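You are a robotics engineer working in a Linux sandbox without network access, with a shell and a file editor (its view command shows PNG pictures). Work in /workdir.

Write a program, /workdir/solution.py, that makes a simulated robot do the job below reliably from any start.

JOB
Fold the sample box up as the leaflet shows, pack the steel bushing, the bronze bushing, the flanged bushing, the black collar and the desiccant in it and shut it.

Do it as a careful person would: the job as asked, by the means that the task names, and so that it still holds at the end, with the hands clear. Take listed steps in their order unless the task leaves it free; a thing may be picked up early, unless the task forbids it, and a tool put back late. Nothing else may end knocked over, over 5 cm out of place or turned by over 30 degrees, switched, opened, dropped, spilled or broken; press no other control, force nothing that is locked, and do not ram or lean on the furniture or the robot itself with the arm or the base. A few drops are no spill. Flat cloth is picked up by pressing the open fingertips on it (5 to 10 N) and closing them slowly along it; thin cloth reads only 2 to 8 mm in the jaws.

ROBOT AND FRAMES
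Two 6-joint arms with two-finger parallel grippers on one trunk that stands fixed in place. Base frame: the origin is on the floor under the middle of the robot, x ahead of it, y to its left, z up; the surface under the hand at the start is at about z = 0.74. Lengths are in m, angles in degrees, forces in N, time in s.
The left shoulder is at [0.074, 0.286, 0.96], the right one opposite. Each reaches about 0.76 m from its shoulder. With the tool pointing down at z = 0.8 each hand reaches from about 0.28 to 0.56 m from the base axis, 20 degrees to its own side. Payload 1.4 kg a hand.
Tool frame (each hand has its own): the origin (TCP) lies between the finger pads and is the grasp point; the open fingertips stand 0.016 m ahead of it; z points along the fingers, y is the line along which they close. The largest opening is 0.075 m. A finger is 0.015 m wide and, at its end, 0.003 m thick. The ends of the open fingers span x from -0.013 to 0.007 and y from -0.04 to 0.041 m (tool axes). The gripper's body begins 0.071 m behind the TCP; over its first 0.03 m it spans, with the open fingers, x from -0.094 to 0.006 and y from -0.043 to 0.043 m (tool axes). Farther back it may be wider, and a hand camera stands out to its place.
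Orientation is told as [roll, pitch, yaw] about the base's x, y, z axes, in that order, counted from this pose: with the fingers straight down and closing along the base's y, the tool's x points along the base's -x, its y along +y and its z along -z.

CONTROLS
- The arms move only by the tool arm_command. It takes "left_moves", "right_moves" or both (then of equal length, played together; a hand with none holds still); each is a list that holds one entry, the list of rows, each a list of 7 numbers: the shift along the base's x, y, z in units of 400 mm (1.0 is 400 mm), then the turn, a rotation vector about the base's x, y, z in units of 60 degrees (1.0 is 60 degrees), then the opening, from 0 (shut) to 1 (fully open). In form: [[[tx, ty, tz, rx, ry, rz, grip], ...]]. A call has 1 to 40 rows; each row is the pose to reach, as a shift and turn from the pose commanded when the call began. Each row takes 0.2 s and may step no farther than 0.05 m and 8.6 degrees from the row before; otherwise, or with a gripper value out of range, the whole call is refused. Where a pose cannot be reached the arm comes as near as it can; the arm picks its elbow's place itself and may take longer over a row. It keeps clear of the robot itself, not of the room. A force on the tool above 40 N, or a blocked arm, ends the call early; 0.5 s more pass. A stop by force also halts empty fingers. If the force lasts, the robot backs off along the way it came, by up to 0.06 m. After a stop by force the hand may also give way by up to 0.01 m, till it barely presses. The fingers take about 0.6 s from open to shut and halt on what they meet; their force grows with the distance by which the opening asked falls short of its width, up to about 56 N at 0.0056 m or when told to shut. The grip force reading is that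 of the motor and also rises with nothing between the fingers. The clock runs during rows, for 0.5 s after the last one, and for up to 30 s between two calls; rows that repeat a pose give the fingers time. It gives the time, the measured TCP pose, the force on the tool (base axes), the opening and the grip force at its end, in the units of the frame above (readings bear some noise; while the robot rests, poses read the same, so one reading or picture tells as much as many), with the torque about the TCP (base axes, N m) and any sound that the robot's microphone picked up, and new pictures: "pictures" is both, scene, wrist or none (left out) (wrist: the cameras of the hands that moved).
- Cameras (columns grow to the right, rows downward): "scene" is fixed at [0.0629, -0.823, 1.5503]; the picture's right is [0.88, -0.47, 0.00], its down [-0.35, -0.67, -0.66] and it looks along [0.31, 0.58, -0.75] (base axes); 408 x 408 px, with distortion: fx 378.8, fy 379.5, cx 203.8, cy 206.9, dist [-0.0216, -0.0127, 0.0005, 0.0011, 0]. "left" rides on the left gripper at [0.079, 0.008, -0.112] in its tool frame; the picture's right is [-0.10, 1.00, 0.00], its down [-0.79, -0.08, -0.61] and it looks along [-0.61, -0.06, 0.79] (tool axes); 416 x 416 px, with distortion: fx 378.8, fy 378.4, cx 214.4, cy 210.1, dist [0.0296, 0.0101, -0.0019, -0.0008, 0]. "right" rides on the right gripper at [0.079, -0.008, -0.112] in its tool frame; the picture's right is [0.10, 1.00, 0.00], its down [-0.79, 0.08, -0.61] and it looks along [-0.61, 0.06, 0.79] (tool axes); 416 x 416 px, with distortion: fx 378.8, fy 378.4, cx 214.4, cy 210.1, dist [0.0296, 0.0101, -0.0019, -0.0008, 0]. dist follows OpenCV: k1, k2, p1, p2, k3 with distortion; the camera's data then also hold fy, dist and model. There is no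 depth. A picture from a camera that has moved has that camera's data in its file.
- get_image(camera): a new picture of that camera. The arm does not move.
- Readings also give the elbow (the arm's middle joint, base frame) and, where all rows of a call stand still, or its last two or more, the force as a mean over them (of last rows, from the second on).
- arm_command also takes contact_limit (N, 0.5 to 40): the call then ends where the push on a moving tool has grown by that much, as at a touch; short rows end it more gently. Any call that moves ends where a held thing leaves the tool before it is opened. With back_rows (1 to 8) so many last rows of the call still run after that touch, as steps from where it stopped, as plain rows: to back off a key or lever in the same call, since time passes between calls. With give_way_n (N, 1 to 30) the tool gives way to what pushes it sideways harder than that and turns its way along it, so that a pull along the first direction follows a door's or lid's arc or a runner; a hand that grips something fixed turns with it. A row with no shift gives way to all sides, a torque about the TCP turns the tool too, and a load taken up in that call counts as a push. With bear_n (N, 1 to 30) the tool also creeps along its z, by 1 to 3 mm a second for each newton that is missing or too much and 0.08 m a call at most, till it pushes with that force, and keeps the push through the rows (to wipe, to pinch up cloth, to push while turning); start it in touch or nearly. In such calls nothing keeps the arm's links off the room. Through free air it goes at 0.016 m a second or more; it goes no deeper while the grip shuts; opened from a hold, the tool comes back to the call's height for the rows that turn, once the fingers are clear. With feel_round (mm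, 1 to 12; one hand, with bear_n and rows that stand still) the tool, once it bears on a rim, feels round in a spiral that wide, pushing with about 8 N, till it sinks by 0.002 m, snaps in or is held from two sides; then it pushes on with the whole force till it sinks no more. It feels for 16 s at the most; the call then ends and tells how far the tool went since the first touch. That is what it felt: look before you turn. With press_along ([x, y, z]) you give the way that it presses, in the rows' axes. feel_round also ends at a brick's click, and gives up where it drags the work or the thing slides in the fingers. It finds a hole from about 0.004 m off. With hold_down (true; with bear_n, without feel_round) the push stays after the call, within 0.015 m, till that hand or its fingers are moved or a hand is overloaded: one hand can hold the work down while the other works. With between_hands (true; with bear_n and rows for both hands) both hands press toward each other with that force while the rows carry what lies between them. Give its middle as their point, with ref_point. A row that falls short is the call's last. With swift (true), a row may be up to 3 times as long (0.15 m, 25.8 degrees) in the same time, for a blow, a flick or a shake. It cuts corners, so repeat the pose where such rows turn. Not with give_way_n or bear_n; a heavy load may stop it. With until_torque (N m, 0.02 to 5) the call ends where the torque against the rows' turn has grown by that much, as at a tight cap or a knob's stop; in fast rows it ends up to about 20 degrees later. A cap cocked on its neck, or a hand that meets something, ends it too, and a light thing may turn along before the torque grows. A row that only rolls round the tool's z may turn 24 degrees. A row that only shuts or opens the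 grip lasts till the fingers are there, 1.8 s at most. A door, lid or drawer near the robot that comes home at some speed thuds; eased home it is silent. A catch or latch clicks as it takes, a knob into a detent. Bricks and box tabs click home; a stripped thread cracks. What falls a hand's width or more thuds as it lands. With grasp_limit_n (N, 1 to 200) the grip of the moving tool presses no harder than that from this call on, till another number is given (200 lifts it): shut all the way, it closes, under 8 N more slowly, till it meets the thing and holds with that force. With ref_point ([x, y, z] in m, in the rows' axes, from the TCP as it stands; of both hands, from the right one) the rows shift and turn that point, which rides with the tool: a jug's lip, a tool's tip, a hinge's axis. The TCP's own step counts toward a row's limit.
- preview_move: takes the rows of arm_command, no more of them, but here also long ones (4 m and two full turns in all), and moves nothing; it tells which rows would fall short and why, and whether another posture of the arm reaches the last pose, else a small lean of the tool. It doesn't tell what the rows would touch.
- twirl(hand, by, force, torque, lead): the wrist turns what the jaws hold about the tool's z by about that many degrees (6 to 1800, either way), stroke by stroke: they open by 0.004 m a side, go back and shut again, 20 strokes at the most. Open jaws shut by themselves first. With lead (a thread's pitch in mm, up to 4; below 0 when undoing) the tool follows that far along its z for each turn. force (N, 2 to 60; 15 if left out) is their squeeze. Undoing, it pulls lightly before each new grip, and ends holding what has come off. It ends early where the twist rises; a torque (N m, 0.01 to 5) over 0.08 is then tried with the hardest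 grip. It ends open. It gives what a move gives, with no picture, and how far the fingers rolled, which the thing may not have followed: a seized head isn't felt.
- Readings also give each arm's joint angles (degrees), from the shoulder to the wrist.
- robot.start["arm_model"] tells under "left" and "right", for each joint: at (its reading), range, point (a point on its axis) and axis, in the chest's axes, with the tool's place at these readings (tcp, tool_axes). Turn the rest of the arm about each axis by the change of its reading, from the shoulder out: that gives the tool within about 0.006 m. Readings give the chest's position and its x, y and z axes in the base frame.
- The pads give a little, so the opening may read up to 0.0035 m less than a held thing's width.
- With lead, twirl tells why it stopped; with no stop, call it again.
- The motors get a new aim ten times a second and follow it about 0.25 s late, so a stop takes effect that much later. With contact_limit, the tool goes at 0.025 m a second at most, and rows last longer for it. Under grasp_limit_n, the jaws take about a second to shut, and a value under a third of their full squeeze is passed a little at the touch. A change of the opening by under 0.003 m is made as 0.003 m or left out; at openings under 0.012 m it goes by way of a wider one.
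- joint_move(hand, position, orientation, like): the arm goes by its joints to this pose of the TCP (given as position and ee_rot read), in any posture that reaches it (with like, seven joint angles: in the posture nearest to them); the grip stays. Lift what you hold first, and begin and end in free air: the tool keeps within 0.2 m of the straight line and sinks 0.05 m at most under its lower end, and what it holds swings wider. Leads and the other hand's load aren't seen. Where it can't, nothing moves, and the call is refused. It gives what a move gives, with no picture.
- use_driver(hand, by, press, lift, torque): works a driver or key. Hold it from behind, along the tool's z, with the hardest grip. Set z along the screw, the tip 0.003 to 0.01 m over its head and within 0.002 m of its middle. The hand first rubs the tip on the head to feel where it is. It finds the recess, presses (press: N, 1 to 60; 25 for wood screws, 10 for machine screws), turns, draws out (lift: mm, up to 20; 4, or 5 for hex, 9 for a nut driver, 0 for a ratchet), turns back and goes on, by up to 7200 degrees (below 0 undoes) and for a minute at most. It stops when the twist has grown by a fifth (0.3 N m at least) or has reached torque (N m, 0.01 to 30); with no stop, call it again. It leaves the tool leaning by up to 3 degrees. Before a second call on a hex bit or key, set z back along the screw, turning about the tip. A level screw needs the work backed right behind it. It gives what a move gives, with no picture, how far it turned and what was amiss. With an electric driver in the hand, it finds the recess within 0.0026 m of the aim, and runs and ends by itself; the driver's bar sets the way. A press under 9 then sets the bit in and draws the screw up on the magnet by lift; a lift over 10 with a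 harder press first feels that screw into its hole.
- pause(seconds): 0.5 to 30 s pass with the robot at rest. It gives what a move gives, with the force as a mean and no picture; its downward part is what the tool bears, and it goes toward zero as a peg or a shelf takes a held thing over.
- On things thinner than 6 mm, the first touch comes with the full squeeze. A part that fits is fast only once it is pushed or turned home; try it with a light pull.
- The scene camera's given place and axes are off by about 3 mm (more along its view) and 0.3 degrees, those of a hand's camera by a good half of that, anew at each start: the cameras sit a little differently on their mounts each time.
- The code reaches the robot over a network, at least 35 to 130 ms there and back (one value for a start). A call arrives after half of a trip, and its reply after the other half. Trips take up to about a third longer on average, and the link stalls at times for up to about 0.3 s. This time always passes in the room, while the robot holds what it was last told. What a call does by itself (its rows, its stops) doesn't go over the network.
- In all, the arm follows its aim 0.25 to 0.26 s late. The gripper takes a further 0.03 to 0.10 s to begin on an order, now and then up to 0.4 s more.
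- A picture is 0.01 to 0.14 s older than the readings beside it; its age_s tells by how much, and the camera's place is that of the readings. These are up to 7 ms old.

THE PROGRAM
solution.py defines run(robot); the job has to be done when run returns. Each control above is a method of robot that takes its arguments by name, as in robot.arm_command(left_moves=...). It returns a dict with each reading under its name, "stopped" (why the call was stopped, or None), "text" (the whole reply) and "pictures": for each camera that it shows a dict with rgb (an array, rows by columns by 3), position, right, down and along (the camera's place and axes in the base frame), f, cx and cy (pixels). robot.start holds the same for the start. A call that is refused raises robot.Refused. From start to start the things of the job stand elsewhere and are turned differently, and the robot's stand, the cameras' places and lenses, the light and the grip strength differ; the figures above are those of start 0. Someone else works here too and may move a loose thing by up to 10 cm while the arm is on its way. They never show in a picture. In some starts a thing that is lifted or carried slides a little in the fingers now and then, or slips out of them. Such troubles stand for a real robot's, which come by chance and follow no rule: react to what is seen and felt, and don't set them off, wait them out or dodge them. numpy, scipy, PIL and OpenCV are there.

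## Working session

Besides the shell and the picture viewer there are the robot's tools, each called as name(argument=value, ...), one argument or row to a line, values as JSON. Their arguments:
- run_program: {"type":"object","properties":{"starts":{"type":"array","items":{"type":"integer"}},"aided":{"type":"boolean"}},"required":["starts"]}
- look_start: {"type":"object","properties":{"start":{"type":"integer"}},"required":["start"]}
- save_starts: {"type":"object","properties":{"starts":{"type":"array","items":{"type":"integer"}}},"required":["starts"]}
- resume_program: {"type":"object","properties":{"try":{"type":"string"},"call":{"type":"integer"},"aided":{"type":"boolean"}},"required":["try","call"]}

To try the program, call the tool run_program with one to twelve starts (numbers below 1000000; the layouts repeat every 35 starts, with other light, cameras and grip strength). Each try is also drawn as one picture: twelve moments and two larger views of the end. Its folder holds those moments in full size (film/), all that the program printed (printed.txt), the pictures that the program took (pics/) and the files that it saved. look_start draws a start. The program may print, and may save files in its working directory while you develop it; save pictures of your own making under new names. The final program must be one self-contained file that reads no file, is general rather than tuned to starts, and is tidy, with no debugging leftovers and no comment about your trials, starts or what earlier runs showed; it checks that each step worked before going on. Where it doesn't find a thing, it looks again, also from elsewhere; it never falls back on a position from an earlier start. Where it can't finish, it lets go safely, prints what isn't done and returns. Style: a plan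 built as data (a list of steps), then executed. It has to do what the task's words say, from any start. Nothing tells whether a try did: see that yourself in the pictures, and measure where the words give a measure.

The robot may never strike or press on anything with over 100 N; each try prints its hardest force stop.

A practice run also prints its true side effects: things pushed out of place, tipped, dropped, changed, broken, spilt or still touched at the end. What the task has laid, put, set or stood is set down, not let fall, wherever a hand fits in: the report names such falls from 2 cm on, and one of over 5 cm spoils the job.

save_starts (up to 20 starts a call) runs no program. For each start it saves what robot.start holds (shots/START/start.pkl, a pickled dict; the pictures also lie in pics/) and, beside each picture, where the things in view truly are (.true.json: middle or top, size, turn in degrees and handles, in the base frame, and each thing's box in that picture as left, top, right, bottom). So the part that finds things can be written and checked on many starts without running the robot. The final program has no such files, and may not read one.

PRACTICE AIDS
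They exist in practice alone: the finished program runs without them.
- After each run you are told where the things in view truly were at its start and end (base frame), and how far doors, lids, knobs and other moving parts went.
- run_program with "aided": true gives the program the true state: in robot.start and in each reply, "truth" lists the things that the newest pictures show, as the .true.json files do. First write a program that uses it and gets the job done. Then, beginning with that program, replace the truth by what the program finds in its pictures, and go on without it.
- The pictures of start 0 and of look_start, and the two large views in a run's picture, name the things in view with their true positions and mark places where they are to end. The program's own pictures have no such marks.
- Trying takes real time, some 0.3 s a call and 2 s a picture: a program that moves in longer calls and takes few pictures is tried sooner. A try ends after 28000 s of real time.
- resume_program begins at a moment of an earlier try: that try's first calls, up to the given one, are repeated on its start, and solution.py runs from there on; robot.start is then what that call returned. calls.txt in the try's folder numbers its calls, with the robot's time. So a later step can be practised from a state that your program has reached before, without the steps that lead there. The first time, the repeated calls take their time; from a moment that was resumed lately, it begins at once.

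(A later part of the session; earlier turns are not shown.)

```bash
cd /workdir && cat p5_fold.py
```

```text
# ---------------------------------------------------------------- finding and placing the blank

FLAT_Y, WALLED_Y = -0.29, -0.23                        # the box's place for the right hand alone, and for both hands
FAR_X = 0.39                                           # as far out as lets the right hand round the box's far side
LOCK_X = 0.41                                          # as far in as keeps the left hand off the trunk at the front wall


def find_blank(job):
    job.park(job.left)
    job.park(job.right)
    job.search(job.right, 180)


def calibrate(job, name):
    """Learns from pictures of the blank how far the hand truly is from where it is read."""
    hand = job.alone(job.hands[name])
    views = job.telling_views(hand, 8, (0.22, 0.31))
    job.sight.find_fingertips(views)
    job.expect(1, 0.3)
    if not job.digest(views):
        job.search(hand)
        raise Trouble(f'the {name} camera does not find the blank')


def find_table_edge(job):
    """The table ends at the first line toward the robot along which most of the pictures change colour."""
    hand, xs = job.alone(job.right), np.arange(0.36, 0.22, -0.002)
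    poses = [next(job.viewpoints(hand, np.array([0.3, y, TABLE]), 0.32), None) for y in (-0.4, -0.2, 0)]
    views = [job.view_from(hand, w) for w in poses if w] + [job.view('scene')]
    for view in views:
        job.sight.place(view)
    steps = np.array([view.steps_along(xs) for view in views])
    votes = cv2.dilate(np.uint8(steps > 0.1), np.ones((1, 7), np.uint8)).sum(0)
    edge = votes > np.isfinite(steps).sum(0) / 2
    job.table_edge = xs[np.argmax(edge)] - 0.01 if edge.any() else xs[-1]


def drag(job, goal, press=12):
    """Slides the flat blank to the goal under the open fingertips. It follows only half their turn, and only while it slides."""
    hand, box = job.right, job.box
    on = lambda spot: dict(p=box.at(*spot, CARD), R=box.R @ DOWN, grip=OPEN)
    spot = hand.choose([(-20, -50), (-40, -70), (-45, -120), (-45, -180)], lambda s: [above(on(s), 60), on(s)])[0]
    job.arrive(hand, lambda: above(on(spot), 30))
    spin = np.clip(-box.yaw, -24, 24)
    shift = goal + turn(Z, box.yaw + 0.8 * spin) @ [*spot, CARD] * MM - on(spot)['p']
    loop, share = 0.025 * (abs(spin) > 10 + 100 * np.linalg.norm(shift)), np.linspace(0, 1, 18)
    path = [on(spot)['p'] + 1.06 * shift * f + loop * (turn(Z, 360 * f) @ Y - Y) for f in share]
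    way = [dict(p=p, R=turn(Z, box.yaw + 2.2 * spin * f) @ DOWN, push=press * (0.43 * unit(p - last) - Z))
           for last, p, f in zip(path, path[1:], share[1:])]
    hand.move(above(on(spot), 6), settle=1)
    hand.bear(on(spot), press)
    hand.persist(dict(way[0], rows=2), *way[1:], dict(rows=2), step=0.014)
    hand.move(dict(push=NONE, rows=2), above(way[-1], 90, push=NONE))
    job.expect(8 + 100 * np.linalg.norm(shift), 1.5 + 0.25 * abs(spin))
    box.origin, box.yaw = goal, box.yaw + 0.8 * spin
    job.digest([job.view('scene')])


def slide(job, goal, name='far side'):
    """Pinches a raised side, which stands it upright, and slides the box by it to the goal, if there is one."""
    hand, box, wall = job.right, job.box, Crease(job, name)
    grasp = lambda z: wall.free(26 * cos(wall.start), z, 0, grip=36)
    moved = lambda w: dict(p=w['p'], R=w['R']) if goal is None else dict(p=goal + box.local(w['p']) * MM, R=box.R.T @ w['R'])
    wall.choose(lambda: [grasp(70), grasp(26), moved(grasp(27)), moved(grasp(70))])
    job.arrive(hand, lambda: grasp(64))
    hand.move(grasp(26))
    hand.pinch(25, 1, 7, name)
    if goal is not None:
        hand.move(moved(grasp(27)), step=0.015, twist=3, settle=1)
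    hand.jaws(30)
    hand.move(moved(grasp(80)))
    if goal is not None:
        box.origin, box.yaw = goal, 0.
    front = box.angle['front']
    job.expect(4, 2, {name: (max(83, wall.start), 80, 90), **({'front': (front, front - 20, front + 4)} if 5 < front < 70 else {})})


def place_box(job, side, y):
    """Brings the box square to where a hand can work on that side of it with the table under its fingers."""
    far, front = FAR_X + job.right.arm.shift[0], min(LOCK_X + job.left.arm.shift[0], job.table_edge + 0.21)
    x = {'far': far, 'near': np.clip(job.table_edge + 0.127, far, 0.445), 'front': front}[side]
    walled = job.box.angle['far side'] > 70
    for _ in range(6):
        if abs(job.box.origin[0] - x) < 0.013 and abs(job.box.origin[1] - y) < 0.016 and abs(job.box.yaw) < (5 if walled else 15):
            return
        job.alone(job.right)
        (slide if walled else drag)(job, np.array([x, y, TABLE]))
        job.look(job.right)
    raise Trouble('the box does not slide into place')


# ---------------------------------------------------------------- folding panels up from the table

# name: a point of the hinge, the length from there (mm), the side it is worked from,
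# the angle at which it must come to rest, and how far it is first bent over for that
CREASES = {
    'far side': ((96.5, 0), 47.3, 'far', 82, 147),
    'near side': ((-96.5, 0), 47.3, 'near', 82, 158),
    'inner': ((-22, 132), 49.5, 'far', 70, 132),
    'front': ((-12, 81.6), 55.3, 'far', 28, 80),
    'far wing': ((91.9, -219), 38.1, 'far', 84, 147),
    'near wing': ((-91.9, -219), 38.1, 'near', 84, 145),
    'flap': ((-20, -281.5), 38.5, 'near', 80, 141),
}


class Crease:
    """The right hand across a hinge. x runs outward from the hinge and z up, in mm; roll leans the hand inward."""

    def __init__(self, job, name):
        self.job, self.hand, self.box, self.name = job, job.right, job.box, name
        self.hinge, self.length = CREASES[name][:2]
        self.out = np.array([*PANELS[name][2], 0.])
        self.start = max(0., self.box.angle[name] + (self.box.angle['top'] if name == 'inner' else 0))
        self.camera, self.pitch, self.set = 1, 0, False

    def free(self, x, z, roll, **more):
        """The middle between the fingertips at x, z."""
        down, side = self.out * sin(roll) - Z * cos(roll), np.cross(self.out, Z) * self.camera
        R = self.box.R @ np.array([side, np.cross(down, side), down]).T @ turn(Y, self.pitch)
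        p = self.box.at([*self.hinge, z + 5.5 * abs(sin(self.pitch))] + self.out * x)
        return {'p': p, 'R': R, 'push': NONE, **more}

    def planted(self, inset, roll, width, press=0, **more):
        """The inner fingertip presses on the card, inset from the hinge."""
        x, z = -inset + width / 2 * cos(roll), CARD + width / 2 * sin(roll)
        return self.free(x, z, roll, **{'push': -press * Z, 'at': self.camera * width / 2, **more})

    def choose(self, poses):
        """Settles which way round the hand stands and how it leans along the hinge; gives how many poses are in reach."""
        def stood(stance):
            self.pitch, self.camera = stance
            return poses()
        ways = (1,) if self.name in ('flap', 'far wing') else (1, -1)      # there its body must keep off the panel raised before
        (self.pitch, self.camera), n = self.hand.choose([(p, c) for p in (0, 8, -8, 16, -16) for c in ways], stood)
        return n

    def expect(self, angle, high):
        """The inner wall shares its angle with the wall's top, which takes the first part of it."""
        top = min(0.8 * angle, 24) if self.name == 'inner' else 0
        self.job.expect(7, 1.5, {self.name: (angle - top, 0, high), **({'top': (top, 0, 36)} if top else {})})

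    def prise(self, inset=7, squeeze=14, span=44, press=24):
        """One fingertip holds the card down by the hinge; the other squeezes the panel's edge and levers it up."""
        hand, L, start, level = self.hand, self.length, self.start, -3
        touch = (L * cos(start) + inset) * cos(level) + (L * sin(start) - CARD) * sin(level)
        wide = lambda up: above(self.planted(inset, level, touch + 7, grip=touch + 7), up)

        def lifted(angle):
            edge, up = np.array([inset + L * cos(angle), L * sin(angle) - CARD]), L * sin(start)
            width, push = np.sqrt(edge @ edge - up ** 2), -press * (Z + 0.15 * self.box.R @ self.out)
            return self.planted(inset, angle_of(*edge) - angle_of(width, up), width, push=push, rows=4)

        angles, slipped = start + np.arange(14, span + 1, 6), L - (4.2 if squeeze > 10 else 10)
        n = self.choose(lambda: [wide(60), wide(0)] + [lifted(a) for a in angles]) - 2
        self.job.arrive(hand, lambda: wide(18))
        hand.move(wide(10), settle=1)
        self.expect(0.4 * span, 36)
        hand.bear(wide(3), press, self.camera * touch / 4)
        hand.persist(dict(p=self.planted(inset, level, touch)['p'], grip=slipped - 0.8, rows=3), dict(rows=2), grasp_limit_n=squeeze)
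        for angle in angles[:max(n, 2)]:
            hand.persist(lifted(angle), dict(rows=12))
            if hand.arm.width < slipped:
                break
        else:
            hand.wait(10)
        hand.persist(self.planted(inset, 8, OPEN, press, grip=OPEN, ramp=True, rows=6), dict(push=NONE, rows=2),
                     above(self.planted(inset, 0, OPEN), 60))

    def straddle(self, inset=10, press=20):
        """Like prise for the front wall, which the outer finger takes by the foot of the standing inner wall."""
        hand, box, L, start = self.hand, self.box, self.length, self.start
        level = -3 if start < 5 else -1.5

        def lifted(angle):
            corner, up = np.array([inset + L * cos(angle), L * sin(angle)]), L * sin(start)
            width = np.sqrt(corner @ corner - up ** 2)
            push = -press * (Z + 0.15 * box.R @ self.out)
            return self.planted(inset, angle_of(*corner) - angle_of(width, up) + level, width, push=push, rows=3)

        def over(up):
            edge = box.local(box.on('inner', 0, 185, 0)[0])[1] - self.hinge[1]
            return above(self.planted(min(inset, 68 - edge) if up > 20 else inset, 0, OPEN, grip=OPEN), up)

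        angles = np.arange(start, 26 if start < 5 else 80, 4)
        angles = angles[:self.choose(lambda: [over(85)] + [lifted(a) for a in angles]) - 1]
        self.job.arrive(hand, lambda: over(80), height=90)
        hand.move(over(30), above(self.planted(inset, level, OPEN), 10), settle=1)
        self.job.expect(8, 2, {'front': (0.6 * (angles[-1] - 10), 0, 50), 'inner': (box.angle['inner'], 60, 85)})
        hand.bear(above(self.planted(inset, level, OPEN), 3), press, self.camera * OPEN / 4)
        hand.persist(dict(p=lifted(start)['p'], grip=0, rows=3), dict(rows=4), grasp_limit_n=8)
        hand.persist(*[lifted(a) for a in angles])
        hand.wait(10)
        rest = max(start, 0.64 * (angles[-1] - 10)) + 3
        hand.persist(*[lifted(a) for a in np.linspace(angles[-1], rest, 4)])
        hand.persist(dict(push=NONE, rows=2), above(hand.here(), 3, grip=OPEN, rows=4), above(self.planted(inset, 0, OPEN), 95))

    def bend(self, over):
        """The jaws close over the raised edge while the hand rises, which stands the panel up; leaning on sets the crease."""
        hand, L, start = self.hand, self.length, self.start
        bite = min(L * 0.45, L * sin(start))
        radius, deep = L - bite - 2, bite > 12
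        gap = lambda a: min(L, (bite + CARD * cos(a)) * cos(a) / sin(a) + CARD * sin(a))
        rise = lambda a: self.free(L * cos(a) - gap(a) / 2, L * sin(a) - bite + 1.5, 0 if a > 30 else -2,
                                   push=-np.interp(a, [35, 50], [7, 3]) * (start < 55) * Z, at=0)
        astride = lambda up: above(rise(start), up, push=NONE, grip=min(OPEN, gap(start) + 24))
        lean = lambda a: self.free(-radius * sin(a), radius * cos(a), a, push=-(9 if self.name == 'inner' else 3) * Z, at=0)
        rolls = np.arange(over - 90, 0, -3)[::-1] if deep else []
        self.choose(lambda: [astride(60), astride(0), rise(90)] + [lean(a) for a in rolls if a < 46 or start > 40])
        self.job.arrive(hand, lambda: astride(bite + 12))
        hand.move(dict(astride(0), rows=3), settle=1)
        self.expect(*((max(start, 0.64 * (over - 14)), 92) if deep else (26, 55)))
        hand.persist(dict(rise(start), rows=4), dict(grip=0, rows=8, ramp=True), grasp_limit_n=40)
        for angle in np.linspace(start, 90 if deep else 50, 5)[1:]:
            if hand.arm.width > 4.5:
                hand.persist(dict(rise(angle), rows=3))
        if deep:
            radius = np.clip(self.box.local(hand.arm.pose()[0])[2] - 2, 8, radius + 4)
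            rolls = rolls[:max(1, hand.arm.reach([lean(a) for a in rolls if a < 28 or radius > 15]))]
            hand.persist(dict(lean(0), rows=3), *[lean(a) for a in rolls])
        self.set = deep and rolls[-1] > 50 and hand.arm.width < 4.5
        hand.wait(15)
        hand.persist(*[lean(a) for a in rolls[::-2]], lean(-5) if deep else {})
        hand.persist(dict(grip=50, push=NONE, rows=3), self.free(10, 75, 0))

    def sweep(self, over, press=24):
        """One fingertip stands on the card well inside the hinge; the other sweeps the panel far over."""
        hand, inset = self.hand, min(1.25 * self.length, 66 - self.length * cos(self.start))
        stood = lambda width, press: self.planted(inset, np.interp(width - inset, [-6, 17], [roll, 6]), width, press, grip=width)
        for roll in (30, 26, 22, 18):
            widths = np.arange(inset * sin(over) / sin(over - roll), OPEN - 3, 4)[::-1]
            if self.choose(lambda: [above(stood(OPEN, 0), 60), stood(OPEN, 0), stood(inset - 6, 0), stood(widths[-1], 0)]) == 4:
                break
        self.job.arrive(hand, lambda: above(stood(OPEN, 0), 56))
        hand.move(above(stood(OPEN, 0), 10), settle=1)
        self.expect(85, 95)
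        hand.bear(above(stood(OPEN, 0), 3), press, self.camera * OPEN / 2)
        hand.persist(*[dict(stood(width, press), rows=3) for width in widths], dict(rows=4), grasp_limit_n=14)
        self.set = hand.arm.width < widths[-1] + 5
        hand.wait(15)
        hand.persist(*[dict(stood(width, press), rows=2) for width in widths[-2::-1]], stood(OPEN, press), dict(push=NONE, rows=2),
                     above(stood(OPEN, 0), 60))


def fold_up(job, name, y):
    """Raises a panel stage by stage, and bends it over farther and farther till it stays up."""
    side, goal, over, firm = *CREASES[name][2:], name in ('inner', 'front')
    for _ in range(12):
        if firm and Crease(job, name).start > goal:
            return
        place_box(job, side, y)
        crease = Crease(job, name)
        job.alone(job.right)
        if name == 'front':
            crease.straddle()
        elif name == 'inner' and crease.start < 20:
            crease.prise(15, *((11, 32) if crease.start < 3 else (8, 70)))
        elif crease.length * sin(crease.start) < 4.6:
            crease.prise()
        elif side == 'near' and name != 'flap' and crease.start > 64:
            crease.sweep(over)
        else:
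            crease.bend(over)
        job.look(job.right)
        firm = firm or crease.set
        if crease.start > 64 or crease.set:
            goal, over = goal - 0.5, min(over + np.clip(3 + (goal - Crease(job, name).start) / 0.64, 0, 8), 165)
    raise Trouble(f'the {name} does not stay up')


def fold_wing(job, name):
    """The wings' rub on the sides is what holds the lid shut, so a wing that stays up too far is eased back."""
    fold_up(job, name, WALLED_Y)
    if job.box.angle[name] > 87:
        Crease(job, name).bend(91)
        job.look(job.right)


def fold_ear(job, side, end):
    """Pinches an ear and turns it in, while bearing on the base's other corner so that the blank cannot spin."""
    hand, box, name = job.alone(job.right), job.box, f'{side} {end} ear'
    sx, sy = (-1 if side == 'near' else 1), (1 if end == 'front' else -1)

    def pose(angle, press=0, lean=88):
        p, R = box.on(name, sx * 122, sy * (113 + 5 * sx), **{name.replace(' ', '_'): angle, f'{side}_side': lean})
        camera = unit(R[:, 1] * [1, 1, 0]) * sx * sy
        moment = np.cross(box.at(sx * 96.5, -sy * 81.6, 0) - p, -press * Z)
        return dict(p=p, R=np.array([camera, np.cross(-Z, camera), -Z]).T, push=-press * Z, at=0, moment=moment)

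    for _ in range(4):
        if box.angle[name] > 77:
            return
        place_box(job, side, FLAT_Y)
        start, lean = box.angle[name], box.angle[f'{side} side']
        job.arrive(hand, lambda: above(pose(start, 0, lean), 35, grip=40))
        hand.move(pose(start, 0, lean), settle=1)
        hand.pinch(56, 1, 7, name)
        low, yaw = (hand.arm.pose()[0] - hand.here()['p'])[2] / MM, box.yaw
        way = [above(pose(angle, 6), min(low, 2)) for angle in np.arange(start, 143, 5)]
        way = way[:max(1, hand.arm.reach(way))]
        job.expect(5, 2.5, {name: (82, 0, 88), f'{side} side': (83, 78, 88)})
        hand.move(dict(way[0], rows=4), *way)
        hand.wait(10)
        hand.move(*way[:-12:-1])
        hand.persist(dict(push=NONE, moment=NONE, rows=3), dict(grip=24, rows=4), above(hand.here(), 55))
        job.look(hand)
        if abs(box.yaw - yaw) > 5:
            job.sight.settle(name, min(box.angle[name], max(start, 83 - 0.8 * abs(box.yaw - yaw))), 4)
    raise Trouble(f'the {name} does not stay in')
```

```bash
cd /workdir && cat p0_head.py p4_job.py p7_pack.py
```

```text
"""Folds the sample box from its flat blank, packs the five parts and shuts the lid."""
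import contextlib
import copy
import functools
import re
from collections import namedtuple

import cv2
import numpy as np
from scipy.optimize import linear_sum_assignment
from scipy.spatial.transform import Rotation as Rot

X, Y, Z = np.eye(3)
MM = 0.001
TABLE = 0.74
DOWN = np.diag([-1., 1, -1])
TIP = np.array([0, 0, 0.016])
OPEN = 75.
NONE = np.zeros(3)


class Trouble(Exception):
    """A step cannot go on."""


class Stopped(Trouble):
    """The robot ended a move early, on the way to the way point with this number."""

    def __init__(self, why, way_point):
        super().__init__(why)
        self.way_point = way_point


def cos(deg): return np.cos(np.radians(deg))
def sin(deg): return np.sin(np.radians(deg))
def unit(v): return np.asarray(v, float) / np.linalg.norm(v)
def angle_of(x, y): return np.degrees(np.arctan2(y, x))
def rotvec(R): return Rot.from_matrix(R).as_rotvec()
def from_rpy(rpy): return Rot.from_euler('xyz', rpy, degrees=True).as_matrix() @ DOWN
def to_rpy(R): return Rot.from_matrix(R @ DOWN).as_euler('xyz', degrees=True)


def about(a, rad):
    """Rotation about the unit axis a."""
    K = np.array([[0, -a[2], a[1]], [a[2], 0, -a[0]], [-a[1], a[0], 0]])
    return np.eye(3) + np.sin(rad) * K + (1 - np.cos(rad)) * K @ K


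def turn(axis, deg): return about(unit(axis), np.radians(deg))
def facing(heading, tilt): return turn(Z, heading) @ turn(Y, -tilt) @ DOWN
def above(w, mm, **more): return dict(w, p=w['p'] + mm * MM * Z, **more)
def drawn_back(w, mm, **more): return dict(w, p=w['p'] - mm * MM * w['R'][:, 2], **more)



# ---------------------------------------------------------------- the work place

PARK = {'left': np.array([0.27, 0.33, 0.93]), 'right': np.array([0.30, -0.42, 0.93])}
CAMERA = np.array([0.079, 0, -0.128])                  # from the fingertips, in tool axes
STAND = 0.5, 0.08                                      # a looking hand keeps off the leaflet's stand, beyond this x and right of this y


@functools.lru_cache
def hand_points(width):
    """Points on the surface of a hand, in tool axes from between the fingertips."""
    heights, backs, thicknesses = np.transpose(FINGER)
    points = [(x, s * (width / 2 + y), -h) for h in (0, 8, 16, 24, 34, 44, 54, 66, 78) for s in (-1, 1)
              for x in np.linspace(6, np.interp(h, heights, backs), 2 + h // 12) for y in (0, np.interp(h, heights, thicknesses))]
    points += [(x, y, z) for x in np.linspace(-94, 6, 9) for y in np.linspace(-43, 43, 8) for z in (-87, -117)]
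    points += [(x, y, z) for x in (62, 76, 90, 105) for y in (-24, -8, 8, 24) for z in (-118, -138, -160)]
    return np.array(points) * MM


class Job:
    """The robot's hands and what is known of the box and the parts."""

    def __init__(self, robot):
        self.robot, self.box, self.parts, self.doubts, self.heard = robot, Box(), {}, {}, ''
        self.hands = {name: Hand(self, name) for name in PARK}
        self.left, self.right = self.hands.values()
        self.arms = {name: hand.arm for name, hand in self.hands.items()}
        self.sight = Sight(self.arms, self.box)
        self.first_views = {name: View(name, picture, self.arms) for name, picture in robot.start['pictures'].items()}
        self.table_edge, self.packed = 0., []

    def take(self, reply):
        for arm in self.arms.values():
            arm.read(reply)
        self.heard += str(reply.get('heard', ''))
        return reply

    def view(self, name):
        return View(name, self.robot.get_image(camera=name)['pictures'][name], self.arms)

    def other(self, hand):
        return self.left if hand is self.right else self.right

    def park(self, hand):
        if np.linalg.norm(hand.arm.pose()[0] - PARK[hand.name]) > 0.04:
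            hand.travel(dict(p=PARK[hand.name], R=DOWN), height=85)

    def alone(self, hand):
        self.park(self.other(hand))
        return hand

    def room(self, w, width, skip=None):
        """How far (mm, up to 50) a hand at this way point stays from the box's panels and the parts."""
        points, gaps = w['p'] + hand_points(round(width)) @ w['R'].T, [50.]
        for name, (R, t) in self.box.frames().items():
            if name != 'base':
                local = (points - t) @ R
                gaps.append(np.linalg.norm(local - np.clip(local, SLABS[name].min(0), SLABS[name].max(0)), axis=1).min() / MM)
        for name, xy in self.parts.items():
            if name != skip:
                beside = np.linalg.norm(points[:, :2] - xy, axis=1) / MM - PARTS[name].diameter / 2
                over = (points[:, 2] - TABLE) / MM - PARTS[name].height - CARD
                gaps.append(np.hypot(np.maximum(beside, 0), np.maximum(over, 0)).min())
        return min(gaps)

    def viewpoints(self, hand, target, distance):
        """The poses in reach from which the hand's camera has the target in clear view."""
        tcp, tool = self.other(hand).arm.chain(self.other(hand).arm.q)[:2]
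        for swing, tilt in [(s, t) for t in (0, 22) for s in (0, 50, -50, 95, -95)] + [(0, -18), (0, 36)]:
            R = facing(hand.arm.bearing(target) + swing, tilt)
            w = dict(p=target - R @ (distance * SIGHTLINE + CAMERA), R=R, grip=OPEN)
            apart = min(np.linalg.norm(w['p'] - R[:, 2] * a - tcp + tool[:, 2] * b) for a in (0, 0.1, 0.2) for b in (0, 0.1, 0.2))
            if (w['p'][0] < STAND[0] or w['p'][1] > STAND[1]) and w['p'][2] > TABLE + 0.055 and apart > 0.19:
                if self.room(w, OPEN) > 20 and hand.arm.reach([w]):
                    yield w

    def view_from(self, hand, w):
        hand.travel(dict(w, rows=2))
        return self.view(hand.name)

    def imagine(self, hand, w):
        """The view that the hand's camera would have from a way point."""
        view = copy.copy(self.first_views[hand.name])
        view.q = hand.arm.posture(w) - hand.arm.offset
        self.sight.place(view)
        return view

    def telling_views(self, hand, count, distances=(0.25,)):
        """Pictures of the box from where they tell the most."""
        panels = ['base', *list(self.doubts)[:2]] if self.doubts else ['base', 'top', 'lid', 'near side', 'far side']
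        corners = dict(zip(PANELS, self.box.corners()))
        poses = [w for name in panels for d in distances for w in self.viewpoints(hand, corners[name].mean(0), d)]
        if not poses:
            raise Trouble(f'the {hand.name} hand cannot look at the box')
        return [self.view_from(hand, poses[k]) for k in self.sight.best_views([self.imagine(hand, w) for w in poses], count)]

    def expect(self, shift, spin, hinges=None):
        """Notes what a move should do: the box may slip (mm, degrees), and hinges end at (angle, lowest, highest)."""
        self.sight.loosen(shift, spin)
        for name, (angle, low, high) in (hinges or {}).items():
            self.doubts[name] = low, high
            self.sight.settle(name, angle, (high - low) / 4)

    def digest(self, views):
        """Takes in pictures of the box, unless they don't show it near where it was."""
        state, cov = self.sight.get(), self.sight.cov.copy()
        if self.sight.update(views, self.doubts) < 0.11:
            return True
        self.sight.set(state)
        self.sight.cov = cov
        return False

    def search(self, hand, swing=48):
        """Looks for the box all over the table: with the scene camera, and if that isn't enough with a hand's too."""
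        views, spots = [self.view('scene')], [np.array([0.44, y, TABLE]) for y in (-0.2, -0.4, 0)]
        while self.sight.find_box(views, swing) < 0.4:
            if not spots:
                raise Trouble('the box is not to be seen')
            views += [self.view_from(hand, w) for w in list(self.viewpoints(hand, spots.pop(0), 0.34))[:2]]
        self.sight.loosen(20, 6)
        self.sight.update(views)

    def look(self, hand, count=2):
        """Measures where the box is and how far its hinges are folded."""
        if not self.digest(self.telling_views(hand, count)):
            self.search(hand)
            if not self.digest(self.telling_views(hand, count + 1)):
                raise Trouble('the box does not look as it should')
        self.doubts = {}

    def arrive(self, hand, pose, height=60):
        """Brings the hand to pose(), which goes with the box, and makes sure from there that the box is still in place."""
        for _ in range(3):
            w = pose()
            hand.travel(w, height, settle=1)
            self.sight.loosen(1, 0.3)
            if not self.digest([self.view(hand.name)]):
                self.search(hand)
                self.look(hand)
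            elif np.linalg.norm(pose()['p'] - w['p']) < 8 * MM:
                return hand.move(pose())
        raise Trouble('the box does not stay where it was seen')

    def in_box(self, xy):
        return (np.abs(self.box.local([*xy, TABLE])[:2]) < (95, 80)).all()

    def spot_parts(self, views, names, floor=TABLE):
        """The places of those of the named parts that the pictures show, in the box or outside it as floor tells."""
        spots = []
        for view in views:
            self.sight.place(view)
            for score, name, xy in view.rings(names, *view.field(floor), floor):
                if self.in_box(xy) == (floor > TABLE):
                    near = [spot for spot in spots if np.linalg.norm(next(iter(spot.values()))[1] - xy) < 0.02]
                    spots += [] if near else [{}]
                    spot = (near or spots[-1:])[0]
                    spot[name] = max(spot.get(name, (0, xy)), (score, xy), key=lambda entry: entry[0])
        scores = np.array([[spot.get(name, (0,))[0] for spot in spots] for name in names]).reshape(len(names), -1)
        pairs = zip(*linear_sum_assignment(scores, maximize=True))
        return {names[i]: spots[j][names[i]][1] for i, j in pairs if scores[i, j] > 0.42}

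    def sight_part(self, hand, name, xy, floor=0):
        """Where a part near xy stands for this hand, or None. How large it looks tells how far away it is."""
        view = self.view(hand.name)
        self.sight.place(view)
        found = [(score, spot) for height in range(-8, 7, 2)
                 for score, _, spot in view.rings([name], xy, 0.055, TABLE + (floor + height) * MM) if np.linalg.norm(spot - xy) < 0.035]
        best, at = max(found, default=(0, xy), key=lambda entry: entry[0])
        if best > 0.42:
            return np.mean([spot for score, spot in found if score > best - 0.06 and np.linalg.norm(spot - at) < 0.015], 0)
        return None

    def survey(self):
        """Looks over the table, each time where it is least well seen so far, till all parts that are not yet packed are found."""
        names, views, found = [name for name in PARTS if name not in self.packed], [], {}
        cells = np.mgrid[0.24:0.77:0.02, -0.5:0.45:0.02, TABLE:1].reshape(3, -1).T
        targets = np.mgrid[0.3:0.75:0.1, -0.4:0.45:0.13, TABLE:1].reshape(3, -1).T + np.random.uniform(-0.03, 0.03) * (X + Y)
        poses = [(hand, w) for hand in (self.right, self.left) for target in targets for w in self.viewpoints(self.alone(hand), target, 0.35)]
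        clear = np.array([self.imagine(hand, w).clarity(cells) for hand, w in poses])
        need = np.where(cells[:, 1] > self.box.origin[1] + 0.12, 1, 0.05)
        while len(views) < (5 if len(found) == len(names) else 16):
            k = np.argmax(clear @ need)
            need, clear[k] = need * (1 - 0.85 * clear[k]), 0
            views.append(self.view_from(self.alone(poses[k][0]), poses[k][1]))
            found = self.spot_parts(views, names)
        self.parts = {**{name: self.parts[name] for name in self.packed}, **found}

    def let_go(self):
        """Opens both hands and takes them clear of the work."""
        for hand in self.hands.values():
            if self.room(hand.here(), hand.arm.width) < 20 or hand.arm.pose()[0][2] < TABLE + 0.05:
                with contextlib.suppress(Trouble, self.robot.Refused):
                    hand.arm.forget(hand.arm.aim)
                    hand.persist(dict(grip=min(OPEN, hand.arm.width + 16), rows=4, rough=True))
                    hand.persist(above(drawn_back(hand.here(), 45), 15, rough=True))
        for hand in self.hands.values():
            with contextlib.suppress(Trouble, self.robot.Refused):
                self.park(hand)


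# ---------------------------------------------------------------- packing

def grasp(job, hand, name, xy, tilt, spare, floor=0, headings=None):
    """The best way for a hand, tilted so far, to stand round a part at xy with spare mm in the jaws; None if there is none."""
    part, best = PARTS[name], (3, None)
    ahead, leeway = np.interp(tilt, [44, 51, 52], [4, -2, -8]), 0 if floor or tilt > 45 else 8 * MM
    for heading in headings or hand.arm.bearing(xy) + np.array([0, 15, -15, 30, -30, 50, -50, 70, -70, 90, -90]):
        z = floor + max(6 + (part.diameter - part.waist) / 4, 1.6 * (tilt - 45)) + 5.5 * sin(tilt) + ahead * cos(tilt)
        w = drawn_back(dict(p=np.array([*xy, TABLE + z * MM]), R=facing(heading, tilt), push=NONE), -ahead)
        beyond = dict(w, p=w['p'] + leeway * turn(Z, hand.arm.bearing(xy)) @ X)
        if hand.arm.reach([above(beyond, 66 if floor else 36), w]) == 2:
            room = min(10, job.room(w, part.diameter + spare, name))
            best = max(best, (room, w), key=lambda entry: entry[0])
            if room == 10:
                break
    return best[1]


def in_the_way(job, xy):
    """Whether a part there would meet the box's front or the left hand at work on it."""
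    return FAR_X - 0.13 < xy[0] < FAR_X + 0.15 and xy[1] < WALLED_Y + (0.22 if xy[0] < FAR_X + 0.02 else 0.19)


def free_spots(job, name, spots):
    """Those of the spots that leave room round a part, the roomiest first."""
    room = lambda xy: min([np.linalg.norm(xy - other) for n, other in job.parts.items() if n != name] + [0.12])
    return sorted((xy for xy in np.array(spots) if room(xy) > 0.07), key=lambda xy: -room(xy))


def plan_carry(job, name, goals, hands, floor=0):
    """A hand, how it takes the part, and how it sets it down at the first of the goals that it can; or None."""
    headings = [job.box.yaw + swing for swing in (0, 15, -15)] if floor else None
    for tilt in (0, 10, 20) if floor else (0, 10, 20, 30, 38, 44, 47, 49, 51, 52):
        for hand in hands:
            pick = grasp(job, hand, name, job.parts[name], tilt, 24)
            for goal in goals if pick else []:
                place = grasp(job, hand, name, goal, tilt, 9 if floor else 20, floor, headings)
                if place:
                    return hand, pick, place, goal
    return None


def carry(job, name, hand, pick, place, goal, floor=0):
    """Takes a part to the goal. Gives whether it is seen to stand there; else its place is known anew or not at all."""
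    part, xy, height = PARTS[name], job.parts[name], 72 if floor else 42
    job.alone(hand).travel(above(pick, 32, grip=part.diameter + 24), height=42, settle=1)
    seen = job.sight_part(hand, name, xy)
    del job.parts[name]
    if seen is None:
        return False
    if np.linalg.norm(seen - xy) > 0.008:
        job.parts[name] = seen
        return False
    pick = dict(pick, p=pick['p'] + [*(seen - xy), 0], rough=True)
    hand.move(above(pick, 20), dict(pick, rows=3), settle=1)
    try:
        hand.pinch(40, part.waist - 5, part.waist + 4, name)
        hand.travel(above(place, height - (place['p'][2] - TABLE) / MM), height, settle=1)
        hand.move(above(place, 8), settle=1)
    except Trouble:
        if hand.arm.width > part.waist - 5 and np.linalg.norm(hand.arm.pose()[0] - pick['p']) > 0.01:
            hand.travel(pick, height)
        hand.jaws(part.diameter + 8)
        hand.move(above(hand.here(), 50, rough=True))
        return False
    hand.persist(dict(place, push=-1.5 * Z, at=0, rows=3))
    hand.jaws(part.waist + (9 if floor else 20))
    hand.persist(above(place, 62 if floor else 40, rough=True, rows=4))
    seen = job.sight_part(hand, name, goal, floor)
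    if seen is not None:
        job.parts[name] = seen
    return seen is not None and np.linalg.norm(seen - goal) < 0.02


def clear_the_way(job):
    """Finds the parts, and sets aside those that stand where the box's front is to be worked on."""
    spots = [(x, y) for y in np.arange(0.04, 0.3, 0.04) for x in np.arange(0.32, 0.55, 0.04)]
    job.survey()
    for name in PARTS:
        for _ in range(5):
            if name in job.parts and in_the_way(job, job.parts[name]):
                plan = plan_carry(job, name, free_spots(job, name, spots), [job.left])
                if plan and not carry(job, name, *plan) and name not in job.parts:
                    job.survey()


def look_inside(job):
    """Notes which parts stand in the box."""
    hand, box = job.alone(job.right), job.box
    poses = list(job.viewpoints(hand, box.at(0, 0, 20), 0.25))
    inside = job.spot_parts([job.view_from(hand, w) for w in poses[:3]], list(PARTS), TABLE + CARD * MM)
    job.parts = {**{name: xy for name, xy in job.parts.items() if name not in job.packed}, **inside}
    job.packed = list(inside)


def pack(job, name):
    """The right hand puts the part in its place; a part beyond its reach is first set down nearer."""
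    relay = [(x, y) for x in np.arange(0.36, 0.47, 0.025) for y in np.arange(-0.06, 0.07, 0.025) if np.hypot(x - 0.06, y + 0.3) < 0.47]
    for _ in range(10):
        if name not in job.parts:
            look_inside(job)
        if name in job.packed:
            return
        if name not in job.parts:
            job.survey()
        if name not in job.parts:
            raise Trouble(f'the {name} is not to be seen')
        slots = [job.box.at(*part.slot, 0)[:2] for part in (PARTS[name], *PARTS.values())]
        slots = [xy for xy in slots if all(np.linalg.norm(xy - job.parts[n]) > 0.046 for n in job.packed)]
        plan = plan_carry(job, name, slots, [job.right], CARD)
        if plan:
            if carry(job, name, *plan, CARD):
                return job.packed.append(name)
            if name in job.parts and job.in_box(job.parts[name]):
                del job.parts[name]
            continue
        plan = plan_carry(job, name, free_spots(job, name, relay), [job.left, job.right])
        if not plan:
            raise Trouble(f'the {name} is out of reach')
        carry(job, name, *plan)
    raise Trouble(f'the {name} does not get into the box')


def check_contents(job):
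    look_inside(job)
    for name in PARTS:
        if name not in job.packed:
            pack(job, name)


def clear_hands(job):
    job.park(job.left)
    job.park(job.right)


# ---------------------------------------------------------------- the plan

PLAN = [
    ('find the blank', find_blank),
    ('calibrate the right hand', calibrate, 'right'),
    ("find the table's edge", find_table_edge),
    ('square the blank', place_box, 'far', FLAT_Y),
    ('calibrate the left hand', calibrate, 'left'),
    ('find the parts', clear_the_way),
    *[(f'fold up the {side} side', fold_up, f'{side} side', FLAT_Y) for side in ('far', 'near')],
    *[(f'fold in the {side} {end} ear', fold_ear, side, end) for side in ('near', 'far') for end in ('back', 'front')],
    ('crease the inner wall', fold_up, 'inner', FLAT_Y),
    ('raise the front wall', fold_up, 'front', FLAT_Y),
    ('roll in and lock the inner wall', lock_front),
    ('fold up the near wing', fold_wing, 'near wing'),
    ('fold up the flap', fold_up, 'flap', WALLED_Y),
    ('fold up the far wing', fold_up, 'far wing', WALLED_Y),
    ('raise the back wall', raise_back),
    ('press the front wall home', press_home),
    *[(f'pack the {name}', pack, name) for name in PARTS],
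    ('check the contents', check_contents),
    ('shut the lid', close_lid),
    ('take the hands clear', clear_hands),
]


def attempt(job, step, arguments, tries=3):
    """Does a step; after a trouble it lets go, looks at the box and begins the step anew. Gives the last trouble, if it fails."""
    trouble = None
    for _ in range(tries):
        try:
            if trouble and step not in (find_blank, calibrate):
                job.expect(8, 3)
                job.look(job.right, 3)
            return step(job, *arguments)
        except (Trouble, job.robot.Refused) as error:
            trouble = error
            job.let_go()
    return trouble


def run(robot):
    job = Job(robot)
    for number, (_, step, *arguments) in enumerate(PLAN):
        trouble = attempt(job, step, arguments)
        if trouble:
            print(f'Stopped: {trouble}. Not done: ' + '; '.join(entry[0] for entry in PLAN[number:]) + '.')
            return
```

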